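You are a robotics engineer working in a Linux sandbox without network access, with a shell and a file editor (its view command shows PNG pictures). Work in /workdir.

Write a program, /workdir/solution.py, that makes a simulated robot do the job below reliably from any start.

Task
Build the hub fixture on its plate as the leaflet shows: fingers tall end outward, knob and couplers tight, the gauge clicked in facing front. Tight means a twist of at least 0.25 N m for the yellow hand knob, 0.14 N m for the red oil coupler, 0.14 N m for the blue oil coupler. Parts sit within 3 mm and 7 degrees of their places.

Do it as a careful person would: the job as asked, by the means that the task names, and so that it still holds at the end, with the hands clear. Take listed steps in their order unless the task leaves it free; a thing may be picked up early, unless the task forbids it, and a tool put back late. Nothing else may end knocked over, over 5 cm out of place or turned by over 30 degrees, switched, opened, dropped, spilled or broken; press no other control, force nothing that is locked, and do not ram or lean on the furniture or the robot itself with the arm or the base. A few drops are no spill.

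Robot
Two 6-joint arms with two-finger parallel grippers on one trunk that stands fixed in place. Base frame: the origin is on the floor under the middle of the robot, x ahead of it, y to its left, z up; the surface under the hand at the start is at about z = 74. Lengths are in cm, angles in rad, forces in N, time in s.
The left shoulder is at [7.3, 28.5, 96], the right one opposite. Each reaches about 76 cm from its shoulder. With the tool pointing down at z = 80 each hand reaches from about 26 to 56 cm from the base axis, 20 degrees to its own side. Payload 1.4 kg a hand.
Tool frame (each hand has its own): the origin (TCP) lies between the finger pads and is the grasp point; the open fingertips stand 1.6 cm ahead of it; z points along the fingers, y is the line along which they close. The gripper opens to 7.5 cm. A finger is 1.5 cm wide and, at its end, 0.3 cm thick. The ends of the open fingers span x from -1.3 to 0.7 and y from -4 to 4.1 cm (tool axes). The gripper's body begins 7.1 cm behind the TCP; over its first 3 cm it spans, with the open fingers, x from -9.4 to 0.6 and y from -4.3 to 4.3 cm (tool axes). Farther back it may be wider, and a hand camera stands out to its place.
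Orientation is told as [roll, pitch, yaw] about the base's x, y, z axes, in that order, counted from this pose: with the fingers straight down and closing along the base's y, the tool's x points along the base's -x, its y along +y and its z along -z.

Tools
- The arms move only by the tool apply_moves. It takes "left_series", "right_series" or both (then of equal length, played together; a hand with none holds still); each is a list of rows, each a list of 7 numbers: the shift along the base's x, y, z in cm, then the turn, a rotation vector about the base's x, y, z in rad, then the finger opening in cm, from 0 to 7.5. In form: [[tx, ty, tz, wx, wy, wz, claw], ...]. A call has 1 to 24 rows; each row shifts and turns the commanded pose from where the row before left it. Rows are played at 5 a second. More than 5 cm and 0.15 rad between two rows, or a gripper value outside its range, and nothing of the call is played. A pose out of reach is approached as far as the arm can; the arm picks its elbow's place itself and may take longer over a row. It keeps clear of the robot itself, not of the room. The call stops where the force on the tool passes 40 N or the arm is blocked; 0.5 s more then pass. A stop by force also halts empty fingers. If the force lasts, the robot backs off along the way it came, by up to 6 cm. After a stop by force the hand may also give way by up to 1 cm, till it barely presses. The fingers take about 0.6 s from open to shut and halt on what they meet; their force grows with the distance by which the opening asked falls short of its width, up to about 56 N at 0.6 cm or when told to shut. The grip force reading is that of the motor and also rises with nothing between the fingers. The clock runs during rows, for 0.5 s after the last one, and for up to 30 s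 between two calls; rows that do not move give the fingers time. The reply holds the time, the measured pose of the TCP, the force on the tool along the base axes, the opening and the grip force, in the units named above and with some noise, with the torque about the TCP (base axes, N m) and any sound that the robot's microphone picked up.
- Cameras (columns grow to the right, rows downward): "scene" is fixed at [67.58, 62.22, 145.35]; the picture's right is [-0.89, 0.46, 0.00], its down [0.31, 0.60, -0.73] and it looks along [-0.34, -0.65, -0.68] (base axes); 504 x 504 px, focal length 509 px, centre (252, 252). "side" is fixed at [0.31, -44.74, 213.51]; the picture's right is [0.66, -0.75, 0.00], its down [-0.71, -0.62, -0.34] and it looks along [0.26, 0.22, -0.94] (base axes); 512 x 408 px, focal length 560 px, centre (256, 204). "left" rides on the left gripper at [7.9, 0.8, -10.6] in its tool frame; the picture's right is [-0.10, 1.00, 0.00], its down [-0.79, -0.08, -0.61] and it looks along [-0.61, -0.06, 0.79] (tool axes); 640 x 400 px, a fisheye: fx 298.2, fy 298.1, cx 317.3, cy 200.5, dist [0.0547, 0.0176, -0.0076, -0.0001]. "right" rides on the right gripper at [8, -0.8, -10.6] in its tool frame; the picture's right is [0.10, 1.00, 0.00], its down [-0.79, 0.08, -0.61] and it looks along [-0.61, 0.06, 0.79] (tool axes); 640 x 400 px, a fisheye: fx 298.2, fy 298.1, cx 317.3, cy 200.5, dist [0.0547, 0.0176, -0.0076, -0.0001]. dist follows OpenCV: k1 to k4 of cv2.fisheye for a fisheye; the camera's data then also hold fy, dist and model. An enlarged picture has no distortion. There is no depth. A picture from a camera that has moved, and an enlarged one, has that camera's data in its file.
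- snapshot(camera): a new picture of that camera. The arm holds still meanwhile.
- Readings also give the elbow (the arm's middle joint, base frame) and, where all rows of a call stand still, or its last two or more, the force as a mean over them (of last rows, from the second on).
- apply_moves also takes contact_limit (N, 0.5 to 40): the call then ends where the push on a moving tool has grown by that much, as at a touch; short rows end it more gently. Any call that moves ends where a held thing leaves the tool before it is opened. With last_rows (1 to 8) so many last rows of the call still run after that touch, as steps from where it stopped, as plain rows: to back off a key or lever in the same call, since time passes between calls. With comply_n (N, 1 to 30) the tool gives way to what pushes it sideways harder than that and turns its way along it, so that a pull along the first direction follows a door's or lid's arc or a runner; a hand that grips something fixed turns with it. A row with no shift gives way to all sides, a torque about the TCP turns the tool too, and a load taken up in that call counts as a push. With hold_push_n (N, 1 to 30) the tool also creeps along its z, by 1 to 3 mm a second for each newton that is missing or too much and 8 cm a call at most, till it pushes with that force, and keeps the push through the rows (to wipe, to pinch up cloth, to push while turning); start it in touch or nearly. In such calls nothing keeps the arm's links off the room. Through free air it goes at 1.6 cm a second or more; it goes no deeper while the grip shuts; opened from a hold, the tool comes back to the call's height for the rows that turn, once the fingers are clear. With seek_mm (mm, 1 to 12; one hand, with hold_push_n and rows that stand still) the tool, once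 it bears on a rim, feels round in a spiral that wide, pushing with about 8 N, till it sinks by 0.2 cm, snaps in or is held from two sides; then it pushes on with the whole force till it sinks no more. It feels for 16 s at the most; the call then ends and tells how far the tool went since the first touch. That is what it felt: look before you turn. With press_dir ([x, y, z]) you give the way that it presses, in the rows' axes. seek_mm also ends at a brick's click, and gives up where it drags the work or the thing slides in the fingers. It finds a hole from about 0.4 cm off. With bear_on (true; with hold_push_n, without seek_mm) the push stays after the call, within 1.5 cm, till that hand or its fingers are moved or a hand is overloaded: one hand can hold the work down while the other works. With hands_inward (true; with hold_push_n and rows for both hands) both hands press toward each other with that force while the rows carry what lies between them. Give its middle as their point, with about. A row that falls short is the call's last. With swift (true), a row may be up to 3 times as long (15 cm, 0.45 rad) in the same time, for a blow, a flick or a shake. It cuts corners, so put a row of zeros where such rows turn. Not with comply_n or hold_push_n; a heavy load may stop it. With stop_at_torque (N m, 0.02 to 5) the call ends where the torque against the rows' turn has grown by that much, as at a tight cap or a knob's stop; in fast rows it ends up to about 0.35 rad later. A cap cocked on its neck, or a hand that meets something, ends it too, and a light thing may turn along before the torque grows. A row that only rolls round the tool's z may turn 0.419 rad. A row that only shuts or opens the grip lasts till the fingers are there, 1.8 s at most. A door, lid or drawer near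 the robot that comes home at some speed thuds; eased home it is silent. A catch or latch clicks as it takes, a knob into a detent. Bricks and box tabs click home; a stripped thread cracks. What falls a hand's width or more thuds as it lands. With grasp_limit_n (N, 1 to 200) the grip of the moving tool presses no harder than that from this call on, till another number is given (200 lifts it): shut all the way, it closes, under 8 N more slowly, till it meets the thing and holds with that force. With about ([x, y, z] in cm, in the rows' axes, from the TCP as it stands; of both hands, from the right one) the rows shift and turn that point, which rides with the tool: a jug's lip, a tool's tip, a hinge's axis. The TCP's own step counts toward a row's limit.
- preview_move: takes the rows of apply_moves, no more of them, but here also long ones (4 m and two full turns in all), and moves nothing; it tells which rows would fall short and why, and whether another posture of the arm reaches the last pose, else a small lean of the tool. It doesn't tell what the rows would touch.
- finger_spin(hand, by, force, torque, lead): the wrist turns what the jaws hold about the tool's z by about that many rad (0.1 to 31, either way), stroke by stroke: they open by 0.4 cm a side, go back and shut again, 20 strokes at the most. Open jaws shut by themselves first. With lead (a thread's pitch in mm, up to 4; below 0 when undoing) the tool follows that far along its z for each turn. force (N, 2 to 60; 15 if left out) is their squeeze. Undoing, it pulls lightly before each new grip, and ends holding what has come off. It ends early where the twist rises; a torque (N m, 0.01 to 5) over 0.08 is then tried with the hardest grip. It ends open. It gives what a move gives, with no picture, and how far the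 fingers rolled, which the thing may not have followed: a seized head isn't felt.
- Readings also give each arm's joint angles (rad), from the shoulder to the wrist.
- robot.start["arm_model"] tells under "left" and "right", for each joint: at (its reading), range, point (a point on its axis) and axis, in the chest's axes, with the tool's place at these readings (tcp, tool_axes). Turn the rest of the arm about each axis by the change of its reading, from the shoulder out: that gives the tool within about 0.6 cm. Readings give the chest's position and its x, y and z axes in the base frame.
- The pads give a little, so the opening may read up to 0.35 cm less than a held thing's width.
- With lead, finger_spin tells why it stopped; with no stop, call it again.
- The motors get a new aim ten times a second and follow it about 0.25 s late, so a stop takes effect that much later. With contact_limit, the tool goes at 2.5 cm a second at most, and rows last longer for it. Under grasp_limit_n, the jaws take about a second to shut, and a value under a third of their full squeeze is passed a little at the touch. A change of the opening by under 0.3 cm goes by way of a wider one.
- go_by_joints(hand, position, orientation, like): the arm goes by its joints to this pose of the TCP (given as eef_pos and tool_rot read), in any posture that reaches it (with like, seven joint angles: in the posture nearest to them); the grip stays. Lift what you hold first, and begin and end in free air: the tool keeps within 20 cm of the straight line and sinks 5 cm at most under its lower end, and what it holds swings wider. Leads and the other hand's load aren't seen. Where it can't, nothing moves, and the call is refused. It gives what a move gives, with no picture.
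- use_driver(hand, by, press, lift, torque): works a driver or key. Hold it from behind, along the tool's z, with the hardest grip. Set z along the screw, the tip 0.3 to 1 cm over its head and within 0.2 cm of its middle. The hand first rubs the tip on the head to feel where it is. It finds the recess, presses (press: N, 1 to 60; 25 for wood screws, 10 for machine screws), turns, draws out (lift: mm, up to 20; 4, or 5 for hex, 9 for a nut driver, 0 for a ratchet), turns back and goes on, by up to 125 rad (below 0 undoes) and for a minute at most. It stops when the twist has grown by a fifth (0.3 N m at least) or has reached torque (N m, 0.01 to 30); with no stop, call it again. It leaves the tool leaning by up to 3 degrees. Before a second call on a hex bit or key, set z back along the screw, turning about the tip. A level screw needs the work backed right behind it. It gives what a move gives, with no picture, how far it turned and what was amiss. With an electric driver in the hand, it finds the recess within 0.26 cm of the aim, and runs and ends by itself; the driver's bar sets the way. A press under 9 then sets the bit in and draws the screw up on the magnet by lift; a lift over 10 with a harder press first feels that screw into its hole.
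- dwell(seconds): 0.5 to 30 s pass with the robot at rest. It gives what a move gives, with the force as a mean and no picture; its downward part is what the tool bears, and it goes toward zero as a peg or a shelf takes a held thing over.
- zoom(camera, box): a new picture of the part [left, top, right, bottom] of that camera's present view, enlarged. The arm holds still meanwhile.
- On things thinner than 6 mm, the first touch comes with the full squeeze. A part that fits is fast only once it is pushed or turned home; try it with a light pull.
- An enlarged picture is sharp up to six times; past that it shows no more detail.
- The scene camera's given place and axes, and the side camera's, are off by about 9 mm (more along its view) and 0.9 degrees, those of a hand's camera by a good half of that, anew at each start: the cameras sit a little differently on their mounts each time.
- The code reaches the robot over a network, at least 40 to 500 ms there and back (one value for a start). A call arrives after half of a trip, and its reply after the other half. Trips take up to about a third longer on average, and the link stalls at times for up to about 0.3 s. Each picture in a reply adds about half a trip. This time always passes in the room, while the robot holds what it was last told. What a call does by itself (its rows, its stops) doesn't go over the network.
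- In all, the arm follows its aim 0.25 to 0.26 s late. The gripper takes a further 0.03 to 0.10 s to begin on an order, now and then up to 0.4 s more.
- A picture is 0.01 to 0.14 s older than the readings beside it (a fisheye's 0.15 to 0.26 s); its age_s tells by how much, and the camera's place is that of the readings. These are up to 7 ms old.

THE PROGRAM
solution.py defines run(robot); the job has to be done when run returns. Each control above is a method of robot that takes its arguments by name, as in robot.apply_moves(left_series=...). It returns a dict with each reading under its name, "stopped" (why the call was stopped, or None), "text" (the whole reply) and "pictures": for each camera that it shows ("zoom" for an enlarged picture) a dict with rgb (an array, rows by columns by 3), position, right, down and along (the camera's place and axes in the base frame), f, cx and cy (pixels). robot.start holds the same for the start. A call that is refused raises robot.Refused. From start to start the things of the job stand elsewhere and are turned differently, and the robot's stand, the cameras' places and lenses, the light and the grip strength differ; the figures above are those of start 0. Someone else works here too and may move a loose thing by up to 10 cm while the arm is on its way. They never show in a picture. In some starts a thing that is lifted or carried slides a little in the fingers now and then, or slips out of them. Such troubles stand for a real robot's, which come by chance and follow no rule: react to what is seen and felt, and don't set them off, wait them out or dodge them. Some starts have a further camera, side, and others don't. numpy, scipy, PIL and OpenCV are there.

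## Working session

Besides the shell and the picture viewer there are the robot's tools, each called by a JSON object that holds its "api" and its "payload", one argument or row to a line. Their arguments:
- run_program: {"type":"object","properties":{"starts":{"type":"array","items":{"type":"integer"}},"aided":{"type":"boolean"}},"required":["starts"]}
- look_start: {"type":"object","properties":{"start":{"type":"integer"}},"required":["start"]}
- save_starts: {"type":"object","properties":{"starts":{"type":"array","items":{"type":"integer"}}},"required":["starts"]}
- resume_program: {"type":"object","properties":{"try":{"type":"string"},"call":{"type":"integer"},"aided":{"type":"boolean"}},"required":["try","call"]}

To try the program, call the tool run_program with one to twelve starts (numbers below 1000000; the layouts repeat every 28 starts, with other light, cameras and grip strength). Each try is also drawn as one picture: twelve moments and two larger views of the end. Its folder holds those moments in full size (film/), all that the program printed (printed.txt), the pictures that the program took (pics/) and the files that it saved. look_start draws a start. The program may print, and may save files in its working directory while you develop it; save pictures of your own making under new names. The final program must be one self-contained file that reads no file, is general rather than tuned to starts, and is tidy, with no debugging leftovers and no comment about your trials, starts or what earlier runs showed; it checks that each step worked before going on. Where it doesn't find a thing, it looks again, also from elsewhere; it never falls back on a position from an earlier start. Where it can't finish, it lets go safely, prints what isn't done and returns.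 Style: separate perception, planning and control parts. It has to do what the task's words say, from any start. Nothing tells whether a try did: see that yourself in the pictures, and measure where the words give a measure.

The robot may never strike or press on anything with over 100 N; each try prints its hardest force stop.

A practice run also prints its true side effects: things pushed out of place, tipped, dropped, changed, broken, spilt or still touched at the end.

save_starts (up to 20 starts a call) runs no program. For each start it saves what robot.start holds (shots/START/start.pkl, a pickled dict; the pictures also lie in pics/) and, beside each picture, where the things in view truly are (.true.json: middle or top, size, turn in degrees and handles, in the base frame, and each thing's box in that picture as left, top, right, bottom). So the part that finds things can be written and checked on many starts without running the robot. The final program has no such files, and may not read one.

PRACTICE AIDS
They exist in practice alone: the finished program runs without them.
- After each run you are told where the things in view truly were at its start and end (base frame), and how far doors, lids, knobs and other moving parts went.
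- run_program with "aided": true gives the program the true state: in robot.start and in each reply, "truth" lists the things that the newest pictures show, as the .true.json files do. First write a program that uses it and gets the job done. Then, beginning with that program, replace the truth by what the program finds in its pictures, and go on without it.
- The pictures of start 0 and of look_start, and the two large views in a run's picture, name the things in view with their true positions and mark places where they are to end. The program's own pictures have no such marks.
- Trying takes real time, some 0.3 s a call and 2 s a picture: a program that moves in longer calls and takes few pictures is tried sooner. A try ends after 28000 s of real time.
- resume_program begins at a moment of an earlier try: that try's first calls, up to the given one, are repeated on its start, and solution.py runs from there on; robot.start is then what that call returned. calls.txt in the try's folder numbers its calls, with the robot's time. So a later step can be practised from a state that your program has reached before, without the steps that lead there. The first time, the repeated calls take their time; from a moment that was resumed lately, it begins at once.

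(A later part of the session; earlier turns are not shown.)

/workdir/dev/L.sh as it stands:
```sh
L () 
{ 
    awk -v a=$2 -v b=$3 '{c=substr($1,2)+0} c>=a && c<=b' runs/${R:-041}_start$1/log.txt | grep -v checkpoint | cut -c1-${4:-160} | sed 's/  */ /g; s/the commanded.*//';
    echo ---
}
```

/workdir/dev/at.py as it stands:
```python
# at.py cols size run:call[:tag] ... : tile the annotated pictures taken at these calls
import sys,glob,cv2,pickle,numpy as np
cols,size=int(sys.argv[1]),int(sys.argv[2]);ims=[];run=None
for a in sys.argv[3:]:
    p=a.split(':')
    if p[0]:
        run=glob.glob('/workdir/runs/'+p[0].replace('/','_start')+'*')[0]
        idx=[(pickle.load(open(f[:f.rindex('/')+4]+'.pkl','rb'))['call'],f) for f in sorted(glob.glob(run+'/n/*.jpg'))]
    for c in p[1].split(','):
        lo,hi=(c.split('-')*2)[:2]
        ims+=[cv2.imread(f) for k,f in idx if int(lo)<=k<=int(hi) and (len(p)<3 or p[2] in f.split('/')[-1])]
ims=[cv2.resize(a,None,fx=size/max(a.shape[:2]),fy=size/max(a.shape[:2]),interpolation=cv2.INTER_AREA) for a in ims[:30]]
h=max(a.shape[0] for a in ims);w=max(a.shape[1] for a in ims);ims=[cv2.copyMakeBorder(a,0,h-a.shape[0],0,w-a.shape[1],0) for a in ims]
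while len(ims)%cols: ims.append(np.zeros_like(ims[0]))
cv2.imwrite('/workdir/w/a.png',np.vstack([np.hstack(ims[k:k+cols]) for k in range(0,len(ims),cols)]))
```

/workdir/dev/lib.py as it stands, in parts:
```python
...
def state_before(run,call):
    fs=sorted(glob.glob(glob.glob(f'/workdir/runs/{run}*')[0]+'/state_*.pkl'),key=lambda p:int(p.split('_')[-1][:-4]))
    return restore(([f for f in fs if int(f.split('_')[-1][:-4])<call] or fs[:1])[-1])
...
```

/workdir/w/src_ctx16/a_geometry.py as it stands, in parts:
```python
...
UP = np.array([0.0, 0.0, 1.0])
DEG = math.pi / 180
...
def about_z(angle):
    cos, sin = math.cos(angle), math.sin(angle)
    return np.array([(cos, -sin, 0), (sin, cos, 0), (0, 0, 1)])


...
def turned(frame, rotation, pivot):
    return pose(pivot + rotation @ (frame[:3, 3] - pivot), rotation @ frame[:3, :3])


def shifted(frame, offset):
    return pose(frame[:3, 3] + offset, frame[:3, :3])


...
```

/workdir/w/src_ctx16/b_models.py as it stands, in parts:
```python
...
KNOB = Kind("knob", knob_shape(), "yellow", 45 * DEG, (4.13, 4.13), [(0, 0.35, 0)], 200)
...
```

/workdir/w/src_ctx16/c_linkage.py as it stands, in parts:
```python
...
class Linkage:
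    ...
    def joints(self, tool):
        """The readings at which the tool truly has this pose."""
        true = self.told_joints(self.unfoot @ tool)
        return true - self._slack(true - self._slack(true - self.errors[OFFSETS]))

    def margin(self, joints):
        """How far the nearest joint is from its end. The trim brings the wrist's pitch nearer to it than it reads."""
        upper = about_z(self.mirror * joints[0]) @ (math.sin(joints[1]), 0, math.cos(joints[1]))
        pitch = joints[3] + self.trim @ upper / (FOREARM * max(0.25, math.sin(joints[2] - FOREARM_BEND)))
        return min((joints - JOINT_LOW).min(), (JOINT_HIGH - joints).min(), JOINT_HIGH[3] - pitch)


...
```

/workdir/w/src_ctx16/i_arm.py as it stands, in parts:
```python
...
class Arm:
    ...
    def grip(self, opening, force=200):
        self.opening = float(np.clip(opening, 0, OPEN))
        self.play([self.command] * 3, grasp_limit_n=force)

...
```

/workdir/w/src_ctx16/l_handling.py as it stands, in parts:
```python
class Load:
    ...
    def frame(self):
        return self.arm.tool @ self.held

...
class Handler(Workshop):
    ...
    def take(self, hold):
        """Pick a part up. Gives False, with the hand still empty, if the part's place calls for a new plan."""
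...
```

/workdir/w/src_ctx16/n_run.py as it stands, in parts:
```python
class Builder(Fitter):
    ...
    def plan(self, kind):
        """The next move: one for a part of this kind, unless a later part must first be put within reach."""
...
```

```bash
cd /workdir && cat dev/lib.py; grep -n -A60 "== plan knob" runs/056_start178/log.txt | cut -c1-220 | head -70; ls runs/056_start178/n | grep jpg | tail -50 | head -24
```

```text
import glob,os,sys,pickle,json,time
exec(''.join(open(f).read() for f in sorted(glob.glob('/workdir/src/*.py'))+['/workdir/dev/hooks.py']))
def load_pic(path):
    p=json.load(open(path+'.json'));p['rgb']=cv2.imread(path+'.png')[...,::-1];return p
def overlay(view,items,scale=1,others=(),img=None):
    im=cv2.resize(view.rgb[...,::-1],None,fx=scale,fy=scale,interpolation=cv2.INTER_CUBIC) if img is None else img
    for k,(shape,frame) in enumerate(items):
        _,px,_,_=seen_edges(view,shape,inverse(view.frame)@frame,others)
        for p in (px+0.5)*scale-0.5: cv2.circle(im,(int(round(p[0]*16)),int(round(p[1]*16))),12,[(0,255,0),(0,0,255),(255,0,255),(0,255,255)][k%4],-1,cv2.LINE_AA,4)
    return im
def tile(ims,out,cols=3,size=None):
    if size: ims=[cv2.resize(a,None,fx=size/max(a.shape[:2]),fy=size/max(a.shape[:2]),interpolation=cv2.INTER_AREA) for a in ims]
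    h=max(a.shape[0] for a in ims);w=max(a.shape[1] for a in ims)
    ims=[cv2.copyMakeBorder(a,0,h-a.shape[0],0,w-a.shape[1],0) for a in ims]
    while len(ims)%cols: ims.append(np.zeros_like(ims[0]))
    cv2.imwrite(out,np.vstack([np.hstack(ims[k:k+cols]) for k in range(0,len(ims),cols)]))
def label(im,t): cv2.putText(im,str(t),(4,16),0,0.5,(0,255,255),1);return im
def load_log(path):
    d=pickle.load(open(path,'rb'));Ls={}
    for k,x in d['links'].items(): L=Linkage.__new__(Linkage);L.__dict__.update(x);Ls[k]=L
    V=[]
    for t,x in d['views']:
        x.pop('tone',None);v=View.__new__(View);v.__dict__.update(x);v.linkage=Ls[v.side];v.locate();v.tag=t;v.forget();V.append(v)
    d['V']=V;d['L']=Ls;return d
def last_state(run):
    return restore(max(glob.glob(f'/workdir/runs/{run}/state_*.pkl'),key=lambda p:int(p.split('_')[-1][:-4])))
def pic_view(run,num,w,side=None):
    f=glob.glob(f'/workdir/runs/{run}/pics/{num:03d}_*.png')[0][:-4];p=load_pic(f);v=View(p)
    arms=[a for a in w.arms if side in (None,a.side)]
    if f.split('_')[-1] in ('left','right'): arms=[a for a in w.arms if a.side==f.split('_')[-1]]
    a=max(arms,key=lambda a:-np.abs(a.linkage.told_pose(a.linkage.told_joints(v.given@inverse(a.linkage.told_mount)))@a.linkage.told_mount-v.given).max()+0.01*a.linkage.margin(a.linkage.told_joints(v.given@inverse(a.linkage.told_mount))))
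    v.linkage=a.linkage;v.joints=a.linkage.told_joints(v.given@inverse(a.linkage.told_mount));v.table_hues=table_hues(v,a.table_hues);v.locate();return v

def raw_view(run,num,b=None):
    d=pickle.load(open(glob.glob(f'/workdir/runs/{run}*')[0]+f'/n/{num:03d}.pkl','rb'));v=View.__new__(View);v.__dict__.update(d);v.rgb=cv2.imdecode(d['jpg'],1);v.forget()
    b=b or state_before(run,d['call']);v.linkage=b.arms[0 if d['side']>0 else 1].linkage;v.linkage.adopt(d['errors']);v.locate();v.b=b;return v
def state_before(run,call):
    fs=sorted(glob.glob(glob.glob(f'/workdir/runs/{run}*')[0]+'/state_*.pkl'),key=lambda p:int(p.split('_')[-1][:-4]))
    return restore(([f for f in fs if int(f.split('_')[-1][:-4])<call] or fs[:1])[-1])
def note_at(run,call,tag):
    d=glob.glob(f'/workdir/runs/{run}*')[0]
    for f in sorted(glob.glob(d+f'/n/*_{tag}.jpg')):
        n=int(f.split('/')[-1][:3])
        if pickle.load(open(d+f'/n/{n:03d}.pkl','rb'))['call']==call: return n
_named['BEAM']=STAND;_restore0=restore
def restore(path):
    b=_restore0(path);sc=b.scene
    if 'beam' in sc.fixed: del sc.fixed['beam'];sc.fixed={'stand':Thing(STAND,np.eye(4)),**sc.fixed}
    for t in sc.things():
        t.__dict__.setdefault('confirmed',False);t.__dict__.setdefault('landings',[])
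    b.__dict__.setdefault('vetted',{})
    return b
class Fixed:
    def __init__(s,L,frame,errors): s.mirror=L.mirror;s.mount=L.told_mount@twist(errors[-6:]);s._t=frame@inverse(s.mount);s.frame=frame;s.shoulder=L.shoulder
    def tool(s,j): return s._t
    def camera(s,j): return s.frame
_sb={}
def raw_view(run,num,b=None):
    d=pickle.load(open(glob.glob(f'/workdir/runs/{run}*')[0]+f'/n/{num:03d}.pkl','rb'));v=View.__new__(View);v.__dict__.update(d);v.rgb=cv2.imdecode(d['jpg'],1);v.forget()
    b=b or state_before(run,d['call']);v.linkage=Fixed(b.arms[0 if d['side']>0 else 1].linkage,d['frame'],d['errors']);v.locate();v.b=b;return v
def notes(run,tag):
    return [int(f.split('/')[-1][:3]) for f in sorted(glob.glob(glob.glob(f'/workdir/runs/{run}*')[0]+f'/n/*_{tag}.jpg'))]
347:[515] == plan knob 1.25 right 5.93 tilt 35.00 0 up 0.00 roll 0.00 direct [39.413 18.898 74.   ] 0.14
348-[517] refind knob 0.8174603 [-0.034 -0.057  0.553] -0.01
349-[519]   at grasp [-0.173  0.084  0.1  ] [ 0.309 -0.068  0.036]
350-[520] gripped knob 4.03 53.10
351-[522] held 0.88 144 143 [ 0.02   0.012 -0.064] [-0.114  0.258  0.183] 4.03
352-[525] held 0.90 144 144 [ 0.005  0.006 -0.061] [-0.134  0.432  0.228] 4.03
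353-[525] base 0.62 1124 [ 0.101  0.155 -0.026 -0.003  0.002 -0.003]
354-[527]   dab 2.30 hover [-0.016  0.059  2.586] end [0.049 0.024 2.268] bias [0. 0.] [-0.049 -0.206  0.058] [-1.6, -0.5, 5.5]
355-[528]   stir 1.80 0.30 [-0.156 -0.106  1.447] [ 0.051  0.713 -0.048] [1.8, -0.9, 1.1]
356-[529] span 67.50 -67.50
357-[532] catch 0.98 0.15 [-2.3, -2.9, -10.1]
358-[537] stroke -67.54 0.92 [-0.083 -0.223  0.851] 0.04 4.02
359-[541] stroke -67.79 0.87 [ 0.045 -0.32   0.894] 0.06 4.06
360-[545] stroke -67.34 0.81 [ 0.006 -0.332  0.825] 0.04 3.99
361-[549] stroke -66.89 0.75 [-0.057 -0.216  0.804] 0.07 4.04
362-[553] stroke -67.14 0.70 [ 0.021 -0.294  0.635] 0.06 4.03
363-[557] stroke -67.37 0.64 [ 0.046 -0.331  0.684] 0.06 4.03
364-[561] stroke -66.97 0.59 [-0.047 -0.225  0.653] 0.05 3.97
365-[565] stroke -67.08 0.53 [-0.032 -0.231  0.494] 0.04 4.05
366-[569] stroke -66.92 0.47 [-0.029 -0.286  0.594] 0.06 3.96
367-[573] stroke -67.64 0.42 [ 0.019 -0.325  0.425] 0.08 4.02
368-[577] stroke -66.93 0.36 [-0.002 -0.34   0.296] 0.07 3.98
369-[581] stroke -67.12 0.31 [ 0.035 -0.338  0.329] 0.00 3.99
370-[585] stroke -66.17 0.25 [-0.012 -0.277  0.146] 0.04 3.99
371-[589] stroke -67.05 0.19 [ 0.038 -0.336  0.148] 0.08 4.01
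372-[593] stroke -66.59 0.14 [ 0.046 -0.351  0.15 ] 0.06 4.02
373-[597]   stopped: apply_moves stopped in row 12 (right hand): the torque grew by the amount asked; the commanded pose is now the measured one
374-[597] stroke -17.61 0.10 [ 0.072 -0.161  0.054] -0.10 4.04
375-[605] tighten [0.32 0.36 0.41 0.54 0.29 0.32 0.53 0.71] 0.06
376-[608] base 0.65 1311 [ 0.175 -0.081  0.082  0.     0.002 -0.002]
377-[608] seated knob 0.43 166 [-0.     0.032  0.139  0.008 -0.002 -0.069] 1.00
378-[610] base 0.66 1398 [-0.001 -0.012  0.015 -0.    -0.    -0.002]
379-[610] seated knob 0.45 164 [-0.014 -0.01   0.104  0.007 -0.004 -0.16 ] 1.00
380-[612] base 0.70 1504 [ 0.073 -0.017 -0.039 -0.001  0.002  0.004]
381-[612] seated knob 0.45 161 [ 0.002  0.033  0.145 -0.006 -0.005 -0.187] 1.00
382-[615]   moving [-0.14  -0.072  0.026]
383-[616] base 0.71 1453 [-0.088 -0.021 -0.013  0.002 -0.002 -0.005]
384-[616] seated knob 0.39 165 [ 0.002 -0.011  0.108  0.005  0.005 -0.196] 1.00
385-[616] checkpoint  cpu 121.48 MB 154 08:08:10
386-[616] == plan red coupler 0.09 right 4.30 tilt 0.00 0 up 0.00 roll 0.00 direct [ 32.772 -35.427  76.   ] 0.00
387-[618]   other 0.75722253 0.7471924 0.01
388-[618] refind red coupler 0.75722253 [-0.26   0.039  0.13 ] 0.00
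389-[620]   at grasp [0.002 0.084 0.07 ] [0.116 0.104 0.043]
390-[621] gripped red coupler 2.35 53.50
391-[623] held 0.81 150 150 [-0.016 -0.005 -0.069] [ 0.065 -1.402 -0.   ] 2.35
392-[626] held 0.74 150 150 [-0.012 -0.013 -0.065] [ 0.084 -1.342 -0.   ] 2.35
393-[626] base 0.77 526 [-0.003  0.081 -0.113 -0.007  0.002  0.006]
394-[628]   dab 0.90 hover [-0.189  0.035  0.979] end [-0.008 -0.056  0.633] bias [0. 0.] [ 0.048 -0.341 -0.164] [0.0, -1.0, 5.3]
395-[629] span 75.00 -75.00
396-[632] catch 0.63 0.14 [-0.4, 0.8, -10.3]
397-[637] stroke -74.82 0.57 [-0.045 -0.086  0.502] 0.02 2.40
398-[641] stroke -74.82 0.51 [-0.039 -0.156  0.622] 0.04 2.37
399-[645] stroke -74.65 0.45 [ 0.    -0.213  0.452] 0.02 2.36
400-[649] stroke -75.28 0.38 [-0.021 -0.187  0.423] 0.03 2.39
401-[653] stroke -75.05 0.32 [ 0.01  -0.24   0.393] 0.02 2.35
402-[657] stroke -74.65 0.26 [-0.008 -0.256  0.262] 0.08 2.35
403-[661]   stopped: apply_moves stopped in row 16 (right hand): the torque grew by the amount asked; the commanded pose is now the measured one
404-[661] stroke -30.46 0.21 [ 0.035 -0.216  0.237] -0.16 2.38
405-[663] tighten [0.46 0.48] 0.03
406-[666] base 0.82 263 [ 0.022 -0.108  0.039 -0.005 -0.     0.   ]
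407-[666] seated red coupler 0.75 225 [-0.022  0.001  0.134 -0.01  -0.004  0.   ] 1.00
166_base.jpg
167_seated.jpg
168_refind.jpg
169_held.jpg
170_held.jpg
171_base.jpg
172_base.jpg
173_seated.jpg
174_refind.jpg
175_held.jpg
176_held.jpg
177_base.jpg
178_base.jpg
179_seated.jpg
180_refind.jpg
181_held.jpg
182_held.jpg
183_base.jpg
184_base.jpg
185_seated.jpg
186_refind.jpg
187_held.jpg
188_held.jpg
189_base.jpg
```

```bash
cd /workdir && python dev/sum.py 056 2>&1 | cut -c1-420 | head -60
```

```text
056_start170 E |84 dowR24:dsv |102 dowL0:dv |120 bodL29:dsdsv |142 finR16:dsvv |163 finR16:dsv |181 finR8:dsv |199 finR16:ds*3dv |229 finR10:dsv |248 finR0:dv |267 finR24>: |282 finR24:ds*6v |325 finR29>: |340 finL24:dstdvvvvvvvvvvv |377 pinR35:dsv |398 pinR16:dv |415 sprR16^:dv |432 colR16:ds*6dddsv |482 conL29^:dv |501 knoL29:dscTv |623 redR0:dcTv |676 bluR0:dscTv |727 gauR8:d (snap)sv
056_start171  |79 dowR0:dv |96 dowR0:dv |114 bodR38:dsdv |135 finR8:dv |152 finR8:dv |169 finR0:dv |186 finR0:dv |204 finR0:dv |222 finR8:dsv |242 finR24>: |258 finR24:dsv |279 finR32>: |294 finR24:dvvvvvvvvv |324 pinR16:dv |342 pinR24:dsv |361 sprL38^:dv |380 colR38:dddv |404 conR8^:dv |421 knoL24>: |436 knoR8:dcTv |525 redR0:dcTv |576 bluR0:dcTv |627 gauR8:d (snap)sv
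056_start172  |89 dowR29:dv |106 dowL0:dv |124 bodL29:dsdsv |147 finR0>: |164 finL32h:dvv |184 finR24>: |199 finL25^~6:dv |218 finR0>: |235 finL32h:dstdstdvv |268 finR8>: |284 finL10:dv |304 finR38>: |319 finR28:dsv |339 finR35>: |353 finL24:dv |372 finR46>: |388 finR24:ds*4dv |427 finR35>: |444 finL24:dsvvvvvvvvv |473 pinL32:dsv |493 pinL16:dv |510 sprL29^:dv |528 colL29:ddsdsv |555 conL29^:dv |572 knoL29:d <587 a p
056_start173  |79 dowR24:ds*5v |117 dowL16:dsv |136 bodL32:ddv |157 finR0>: |174 finL35h:dsvv |198 finR35h:dstdsvv |223 finR0>: |238 finL35h:dstdvvv |266 finR8>: |282 finL20:dsv |305 finR0>: |322 finR32:dsv |344 finR0>: |361 finL24:dstdstdv |388 finR24>: |404 finR24:dv |423 finR29hh>: <428 fingers do not get round fin> |429 finR32h>: |431 finR24h>: <435 fingers do not get round fin> |436 finR0X>: |438 finR35X>:E |462
056_start174  |81 dowR0:dv |98 dowR28:dv |116 bodL24:dsdsv |140 finR0:dsv |159 finR0:dv |176 finR0:dv |193 finR0:dv |211 finR0:dv |230 finR0:dv |251 finR10>: |268 finR24:dsv |286 finR8>: |300 finR24:dsvvvvvvvvv |331 pinR16:ds*4v |362 pinR0^:C |366 pinR0^:C |370 pinR20>: |386 pinL16:dsv |406 sprR0^:dv |424 colR29:dddv |446 conR8^:dv |464 knoL24:dcTv |584 redR0:dcTv |637 bluR0:dcTv |689 gauR0:dstd (snap)sv
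056_start175  |77 dowR29:dvv |96 dowL32:dsvv |118 bodL24:dsdv |141 finR24:dsvv |162 finR24:dstdvv |185 finR24:C |189 finR24:dstdsvv |213 finR24:ds*4vv |245 finR10:dv |265 finR8:ds*7v |319 finR24>: |334 finR24:dsssv |357 finR24>: |372 finL24:ds*3vvvvvvvvv |411 pinL29:dsv |431 pinL16:dstdv |452 sprL8>: |467 sprR24^:dsv |487 colL24:dddv |510 conL24^:dsv |529 knoL24:dcTv |616 redR0:dscTv |668 bluR0:dscTv |720 gauR16:d (s
056_start176 E |89 dowR16:dv |106 dowR46:dv |125 bodR29:dsdv |146 finR24:dsvv |166 finR24:dstdvv |191 finR24:dvv |210 finR24:dvv |232 finR0:dstdsvv |258 finR8:dstdstdv |288 finR29>: |304 finR24:dsv |325 finR24>: |341 finR24:dvvvvvvvvvv |375 pinL46: <385 fingers do not get round pin> |386 pinR29hh:dv |407 pinL55>: |429 pinR16:dsv |451 sprR16^:ds*3dv |480 colR16:dds*3v |509 conR35^:dsv |532 knoL42:dcTv |756 redR0:dscTv
056_start177 EE |90 dowR24:dv |107 dowR35:dv |127 bodL35>: |144 bodR35:dsdv |166 finR32h:dvv |185 finR32h:dvv |206 finR30^~6:dsv |226 finR20^~12:dsvv |248 finR35>: <256 fingers do not get round fin> |257 finR50>: |271 finR20:dstdsv |298 finR32h>: |315 finL35:dsv |337 finR35h>:E |363 finR24:ds*4v |395 finR29h>: |410 finR24:dvvvvvvvvv |439 pinL55hh:ds*3v |476 pinR29:dv |497 sprR29^:dv |517 colL24>: |532 colR29:dddsv |5
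056_start178  |88 dowR0:dv |105 dowR0:dv |124 bodR35:ddv |144 finR16:dvv |163 finR8:ds*4v |193 finR0:dv |210 finR0:dstdv |234 finR16:dstdsv |260 finR24>: |274 finR0:ds*3v |305 finR16>: |322 finR24:dsssv |343 finR38>: |360 finR24:dvvvvvvvvv |390 pinR29:ds*5v |430 pinR16:dv |447 sprL42^:dv |469 colL42:dsddsv |497 conR8^:dv |515 knoR35:dscTvvvv |616 redR0:dcTv |666 bluR0:dcTv |717 gauR8:d (snap)ssv
056_start179  |81 dowR8:dv |98 dowR8:dv |115 bodR35:C <119 body is not where it was>E |133 bodR16:dsdsv |156 finR24:dvv |176 finR24:ds*7vv |224 finR16:dstdsvv |248 finR16:dssssdstdsvv |283 finR0:dv |303 finR16:ds*5vv |343 finR35>: |357 finR24:dsv |377 finR50>: |392 finR24:ds*4vvvvvvvvv |432 pinR35^:dsv |451 pinR16:dv |468 sprR16^:dv |485 colR24:dddv |507 conL16>: |522 conR16^:dv |540 knoL32>: |555 knoR16:dcTv |645 re
056_start180  |84 dowR24:dv |101 dowL0:dsv |120 bodL29:dsdsv |142 finR16:ds*6v |185 finR16:dstdv |207 finR0:dv |225 finR24:dstdsvv |253 finR10:dssssv |277 finR16:ds*4v |314 finR24>:C |319 finR24>: |335 finR24:dstdv |360 finR8h>: |375 finR24:dvvvvvvvvvvvvE <419 does not sit in its place> |420 finR10:dsvvvvvvvvv |451 pinL32:dsv |471 pinR16:dv |492 sprL29^:dv |511 colR16:ds*6ddsv |560 conL29^:dv |578 knoL29:dcTv |699 re
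056_start181  |80 pinR50>: |94 dowR42:dsv |112 dowL32:dv |130 bodL35:ddv |151 finR0>: |166 finL35h^~3:dvv |188 finR0>: |204 finL31^~12:dsssv |226 finR16>: |241 finL35h^~3:dsvv |263 finR16>: |279 finL12^~6:dsv |299 finR55:C |304 finR16>: |318 finR55:ds*5v |358 finR29>: |372 finL24:dsssv |394 finR38>: |412 finR35:dsv |432 finR35>: |447 finL24:dstdsvvvvvvvvv |481 pinL42:dsv |499 pinL24:dv |516 sprL32^:dv |533 colL35: <5
```

```bash
cd /workdir && python dev/at.py 4 420 056/178:608-616:seated && cd w && cat > k1.py <<'EOF'
exec(open('../dev/lib.py').read())
b=state_before('056_start172',573)
m=b.plan(KNOB);arm=m.take.arm;L=arm.linkage
print(m.cost,arm.side,L.straightest,L.trim)
tool=m.leave.frame@m.leave.grip.tool;seat=m.leave.site.frame
for ang in (-90,-75,-67.5,-60,-45,0,45,67.5):
    print(ang,[ (round(L.margin(j),3),round(j[2],2),round(j[3],2)) for h in (-0.2,1.0,2.4,3.5,5.5) for j in [L.joints(shifted(turned(tool,about_z(ang*DEG),seat[:3,3]),h*UP))]])
EOF
timeout 300 python k1.py
```

```text
0.9453560159056777 left 0.4751583427760284 [-0.116  0.171  0.235]
-90 [(np.float64(-0.248), np.float64(0.24), np.float64(1.65)), (np.float64(-0.248), np.float64(0.24), np.float64(1.67)), (np.float64(-0.248), np.float64(0.24), np.float64(1.7)), (np.float64(-0.248), np.float64(0.24), np.float64(1.71)), (np.float64(-0.248), np.float64(0.24), np.float64(1.75))]
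-75 [(np.float64(-0.248), np.float64(0.24), np.float64(1.51)), (np.float64(-0.248), np.float64(0.24), np.float64(1.54)), (np.float64(-0.248), np.float64(0.24), np.float64(1.56)), (np.float64(-0.248), np.float64(0.24), np.float64(1.58)), (np.float64(-0.248), np.float64(0.24), np.float64(1.62))]
-67.5 [(np.float64(0.155), np.float64(0.64), np.float64(1.24)), (np.float64(0.086), np.float64(0.58), np.float64(1.3)), (np.float64(-0.029), np.float64(0.46), np.float64(1.38)), (np.float64(-0.248), np.float64(0.24), np.float64(1.52)), (np.float64(-0.248), np.float64(0.24), np.float64(1.55))]
-60 [(np.float64(0.324), np.float64(0.81), np.float64(1.09)), (np.float64(0.277), np.float64(0.77), np.float64(1.14)), (np.float64(0.211), np.float64(0.7), np.float64(1.2)), (np.float64(0.146), np.float64(0.64), np.float64(1.25)), (np.float64(-0.03), np.float64(0.46), np.float64(1.38))]
-45 [(np.float64(0.542), np.float64(1.03), np.float64(0.86)), (np.float64(0.507), np.float64(1.0), np.float64(0.91)), (np.float64(0.461), np.float64(0.95), np.float64(0.96)), (np.float64(0.42), np.float64(0.91), np.float64(1.0)), (np.float64(0.33), np.float64(0.82), np.float64(1.08))]
0 [(np.float64(0.778), np.float64(1.27), np.float64(0.58)), (np.float64(0.75), np.float64(1.24), np.float64(0.62)), (np.float64(0.714), np.float64(1.2), np.float64(0.67)), (np.float64(0.683), np.float64(1.17), np.float64(0.71)), (np.float64(0.618), np.float64(1.11), np.float64(0.78))]
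45 [(np.float64(0.561), np.float64(1.05), np.float64(0.84)), (np.float64(0.527), np.float64(1.02), np.float64(0.88)), (np.float64(0.482), np.float64(0.97), np.float64(0.94)), (np.float64(0.442), np.float64(0.93), np.float64(0.98)), (np.float64(0.355), np.float64(0.85), np.float64(1.06))]
67.5 [(np.float64(0.202), np.float64(0.69), np.float64(1.2)), (np.float64(0.142), np.float64(0.63), np.float64(1.25)), (np.float64(0.049), np.float64(0.54), np.float64(1.33)), (np.float64(-0.063), np.float64(0.43), np.float64(1.41)), (np.float64(-0.248), np.float64(0.24), np.float64(1.54))]
```

View /workdir/w/a.png

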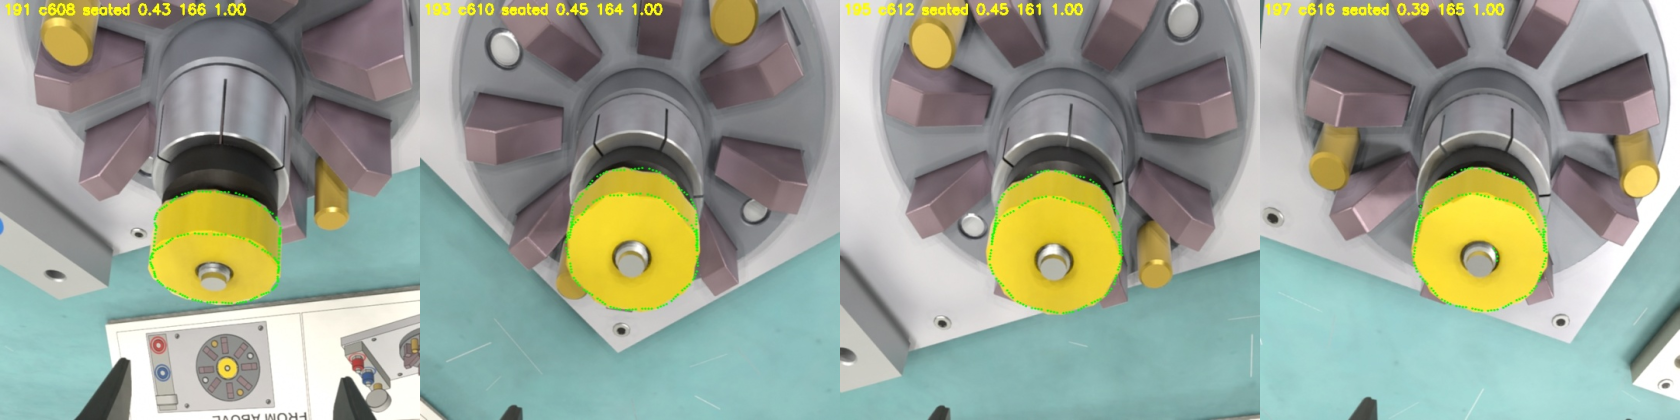

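```bash
cd /workdir && python dev/sum.py 056 2>&1 | cut -c400-900 | grep -v '^$'; source dev/L.sh; R=056; L 173 423 470 200; echo; L 180 375 440 200
```

```text
572 knoL29:d <587 a pose is out of left arm's > <591 while putting aside:  13 : a> <593  8 : force on tool passed it>E <692 missing ['knob']> <++775 no knob is to be found>
 |438 finR35X>:E |462 finR24:ds*5vvvvvvvvv |512 pinL38:dsv |532 pinR50>: |553 pinL24:dsv |573 sprL29^:dsv |595 colL32:dddv |617 conL32^:dv |634 knoL29:dcTv |854 redR0:dcTv |908 bluR16:dcTv |959 gauR29:ds (snap)sv
(snap)sv
scTv |720 gauR16:d (snap)sv
dcTv |756 redR0:dscTv |811 bluR8:dscTv |862 gauR24:d (snap)sv
 |532 colR29:dddsv |559 conR29^:dsv |577 knoL0>: |592 knoR29:dcTv |714 redR8:dcTv |764 bluR29:dcTv |816 gauR32:ds (snap)sv
5 knoR16:dcTv |645 redR0:dscTv |697 bluR8:dcTv |747 gauR24:ds (snap)sv
8 knoL29:dcTv |699 redR0:dscTv |753 bluR0:dcTv |805 gauR8:ds (snap)sv
2^:dv |533 colL35: <542  8 : held thing left tool>E |554 colR40~90_>:E |578 colR44h~11_>:E |599 colR46:dds*3v |628 conL32^:dsv |647 knoL50>: |663 knoL35:dscTv |783 redR24:dcTv |835 bluR32:dcTv |897 gauR42:d (snap)ssv
[423] base 0.56 981 [-0.071 -0.085 -0.065 0. -0.003 0.008]
[423] seated finger 0.97 112 [ 0.006 -0.021 0.058 0.002 0.019 -0.005] 1.00
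[423] == plan finger 4.96 right 1.78 tilt 29.00 0.70 up 0.00 roll 0.00 relay [ 48.206 -14.072 74. ] 0.03
[425] other 0.77695376 0.7023187 0.06
[425] refind finger 0.77695376 [ 0.458 -0.068 -0.184] -0.01
[427] at grasp [0.483 0.228 0.623] [ 0.542 -0.971 -0.002]
[428] at grasp [0.475 0.27 0.604] [ 0.249 -1.083 0.121]
[428] !! the fingers do not get round the finger
[429] == plan finger 5.74 right 2.28 tilt 32.00 0.35 up 0.00 roll 0.00 relay [ 48.664 -14.139 74. ] 0.05
[431] other 0.75740457 0.6976677 0.10
[431] refind finger 0.75740457 [-0.178 0.167 -0.248] 0.01
[431] == plan finger 5.96 right 1.78 tilt 24.00 0.35 up 0.00 roll 0.00 relay [ 48.486 -13.973 74. ] 0.09
[433] other 0.7691166 0.69963706 0.10
[433] refind finger 0.7691166 [ 0.093 -0.146 -0.265] -0.01
[435] at grasp [0.874 0.239 1.089] [ 0.605 -1.877 0.171]
[435] !! the fingers do not get round the finger
[436] == plan finger 7.13 right 4.90 tilt 0.00 2.50 up 0.00 roll 0.00 relay [ 48.579 -14.119 74. ] 0.15
[438] refind finger 0.9417823 [-0.192 0.173 0.034] 0.01
[438] == plan finger 8.64 right 4.90 tilt 35.00 2.50 up 0.00 roll 0.00 relay [ 48.387 -13.946 74. ] 0.15
[441] moving [-0.001 0.132 0.015]
[442] refind finger 0.80620074 [ 0.221 -0.189 -0.004] 0.02
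[444] at grasp [0.063 0.16 0.249] [ 0.237 -0.327 0.27 ]
[445] at grasp [ 0.072 -0.076 0.094] [ 0.244 -0.194 -0.027]
[446] gripped finger 3.02 57.80
[448] moving [ 0.036 0.173 -0.001]
[449] held 0.84 100 101 [ 0.156 0.142 -0.177] [-0.049 -0.631 -0.013] 3.02
[449] new leave 2.70 False
[452] held 0.00 0 101 [0. 0. 0.] [-0. -0. 0.] 3.01
[453] set down [ 0.394 0.123 -0.124] [-0.4, 0.1, 2.6]
[462] examine finger 3 0.90 0.86 (array([ 46.73 , -25.844, 75.718]), array([-0.001, 0.001, 1. ]), 'settled', True) guess [ 46.671 -25.823 75.7 ] [0. 0. 1.]
[462] == plan finger 1.16 right 2.98 tilt 24.00 0 up 0.00 roll 0.00 direct [ 46.73 -25.844 74. ] 0.00
[465] moving [ 0.04 0.135 -0.02 ]
[466] refind finger 0.84006965 [ 0.135 -0.005 -0.02 ] 0.01
[468] at grasp [-0.147 0.053 -0.061] [-0.112 0.035 0.297]
[469] gripped finger 1.13 57.90
---

[375] == plan finger 1.10 right 2.98 tilt 24.00 0 up 0.00 roll 0.00 direct [ 43.885 -41.97 74. ] 0.00
[378] refind finger 0.8210316 [0.319 0.136 0.1 ] 0.01
[380] at grasp [ 0.047 -0.225 0.066] [ 0.059 -0.073 -0.149]
[381] at grasp [-0.11 -0.119 -0.018] [ 0.098 0.025 -0.103]
[382] gripped finger 1.12 53.20
[384] moving [ 0.123 -0.037 0.072]
[385] held 0.82 68 68 [ 0.115 0.284 -0.065] [-0.179 -0.202 -0.177] 1.12
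[385] new leave 0.55 False
[389] held 0.85 67 67 [-0.051 -0.017 0.073] [ 0.09 -0.503 0.101] 1.11
[389] base 0.57 1116 [-0.104 -0.025 -0.108 0.002 -0. 0.004]
[391] dab 1.00 hover [-0.02 -0.107 1.295] end [ 0.063 -0.02 0.259] bias [0. 0.] [-0.233 0.488 -0.061] [1.4, 0.6, 0.0]
[392] after [-0.113 -0.024 -0.046 -0.006 0.012 -0.002] [-1.5, -0.4, 5.2]
[396] base again 0.54 0.55
[396] base 0.54 1164 [-0.035 -0.042 0.02 0.003 0. 0.005]
[396] seated finger 0.90 89 [ 0.005 -0.026 0.024 0.008 0.007 0.002] 1.00
[398] base 0.68 721 [ 0.008 -0.124 0.031 0.003 0. -0.004]
[398] seated finger 0.98 94 [-0.001 -0.008 -0.056 -0.002 0.003 -0.008] 1.00
[399] base 0.58 753 [ 0.09 -0.055 -0.13 0.005 -0.006 0.001]
[399] seated finger 0.78 86 [ 0.006 -0.009 -0.087 -0.004 0. -0.006] 1.00
[400] base 0.64 1155 [ 0.044 -0.079 -0.114 0.008 -0.002 -0.003]
[400] seated finger 0.89 112 [-0.015 -0.006 -0.038 0.004 -0.011 -0.001] 1.00
[401] base 0.59 802 [ 0.057 -0.097 -0.131 0.003 -0.008 -0.001]
[401] seated finger 0.85 97 [-0.04 0.024 -0.01 -0. -0.005 0.007] 1.00
[402] base 0.68 755 [ 0.057 -0.075 -0.068 0.007 -0.002 -0.001]
[402] seated finger 0.93 58 [-0.002 -0.013 -0.078 0.006 0.008 0.003] 0.99
[403] base 0.59 1333 [ 0.051 -0.093 -0.078 0.002 -0.001 -0.001]
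[403] seated finger 0.90 107 [ 0.014 0.011 -0.093 -0.004 -0.001 0.013] 1.00
[404] base 0.68 907 [ 0.049 -0.073 -0.083 0.008 -0.003 -0.003]
[404] seated finger 0.90 100 [-0.038 -0.007 -0.002 -0.003 -0.009 -0.007] 1.00
[405] base 0.61 958 [ 0.028 -0.096 -0.082 0.003 -0.005 -0.001]
[405] cocked 0.18 0.58 [-0.195 0.06 0.629 0.032 0.291 -0.02 ]
[405] seated finger 0.58 116 [-0.195 0.06 0.629 0.032 0.291 -0.02 ] 1.00
[407] base 0.56 1106 [ 0.052 -0.106 0.014 0.001 -0.001 0.001]
[407] cocked 0.25 0.67 [-0.226 0.047 0.682 0.033 0.277 -0.019]
[407] seated finger 0.67 127 [-0.226 0.047 0.682 0.033 0.277 -0.019] 1.00
[409] base 0.60 823 [-0.09 0.043 0.127 0.001 -0.004 0.003]
[409] cocked 0.27 0.57 [-0.352 0.011 0.612 0.011 0.358 0.004]
[409] seated finger 0.57 130 [-0.352 0.011 0.612 0.011 0.358 0.004] 1.00
[412] moving [0.154 0.017 0.032]
[413] base 0.58 1129 [-0.059 -0.073 -0.027 -0.003 0.002 -0.003]
[413] cocked 0.21 0.56 [-0.242 0.015 0.559 0.024 0.431 0.017]
[413] seated finger 0.56 122 [-0.242 0.015 0.559 0.024 0.431 0.017] 1.00
[419] examine finger 3 0.76 0.91 (array([ 47.714, -10.558, 78.744]), array([-0.358, 0.03 , 0.933]), 'settled', True) guess [ 47.679 -10.845 78.916] [-0.274 0.03 0.961]
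[419] !! the finger does not sit in its place
[420] == plan finger 1.27 right 2.98 tilt 10.00 0 up 0.00 roll 0.00 direct [47.745 -9.948 77.158] 21.05
[422] moving [0.053 0.108 0.088]
[423] refind finger 0.6695157 [-0.19 0.055 -0.073] 0.01
[425] at grasp [-0.117 0.029 0.007] [-0.004 0.044 0.231]
[426] gripped finger 1.11 53.30
[428] moving [0.034 0.13 0.076]
[429] held 0.84 81 80 [-0.006 0.029 -0.011] [ 0.045 -0.258 0.031] 1.11
[432] moving [0.036 0.144 0.035]
[433] held 0.90 79 79 [ 0.002 -0.025 -0.126] [ 0.08 -0.929 0.042] 1.11
[433] base 0.66 882 [-0.206 0.25 -0.105 -0.001 0.002 0.003]
[435] dab 1.00 hover [ 0.028 -0.045 1.178] end [ 0.023 -0.064 0.766] bias [0. 0.] [-0.108 0.09 -0.221] [-1.0, -1.0, 5.3]
[436] stir 1.80 0.30 [-0.074 -0.491 -0.035] [-0.548 -0.707 -0.501] [-0.6, -0.2, 3.8]
[437] after [ 0.107 -0.073 -0.014 -0.005 0.004 0. ] [2.1, -0.4, 4.6]
---
```

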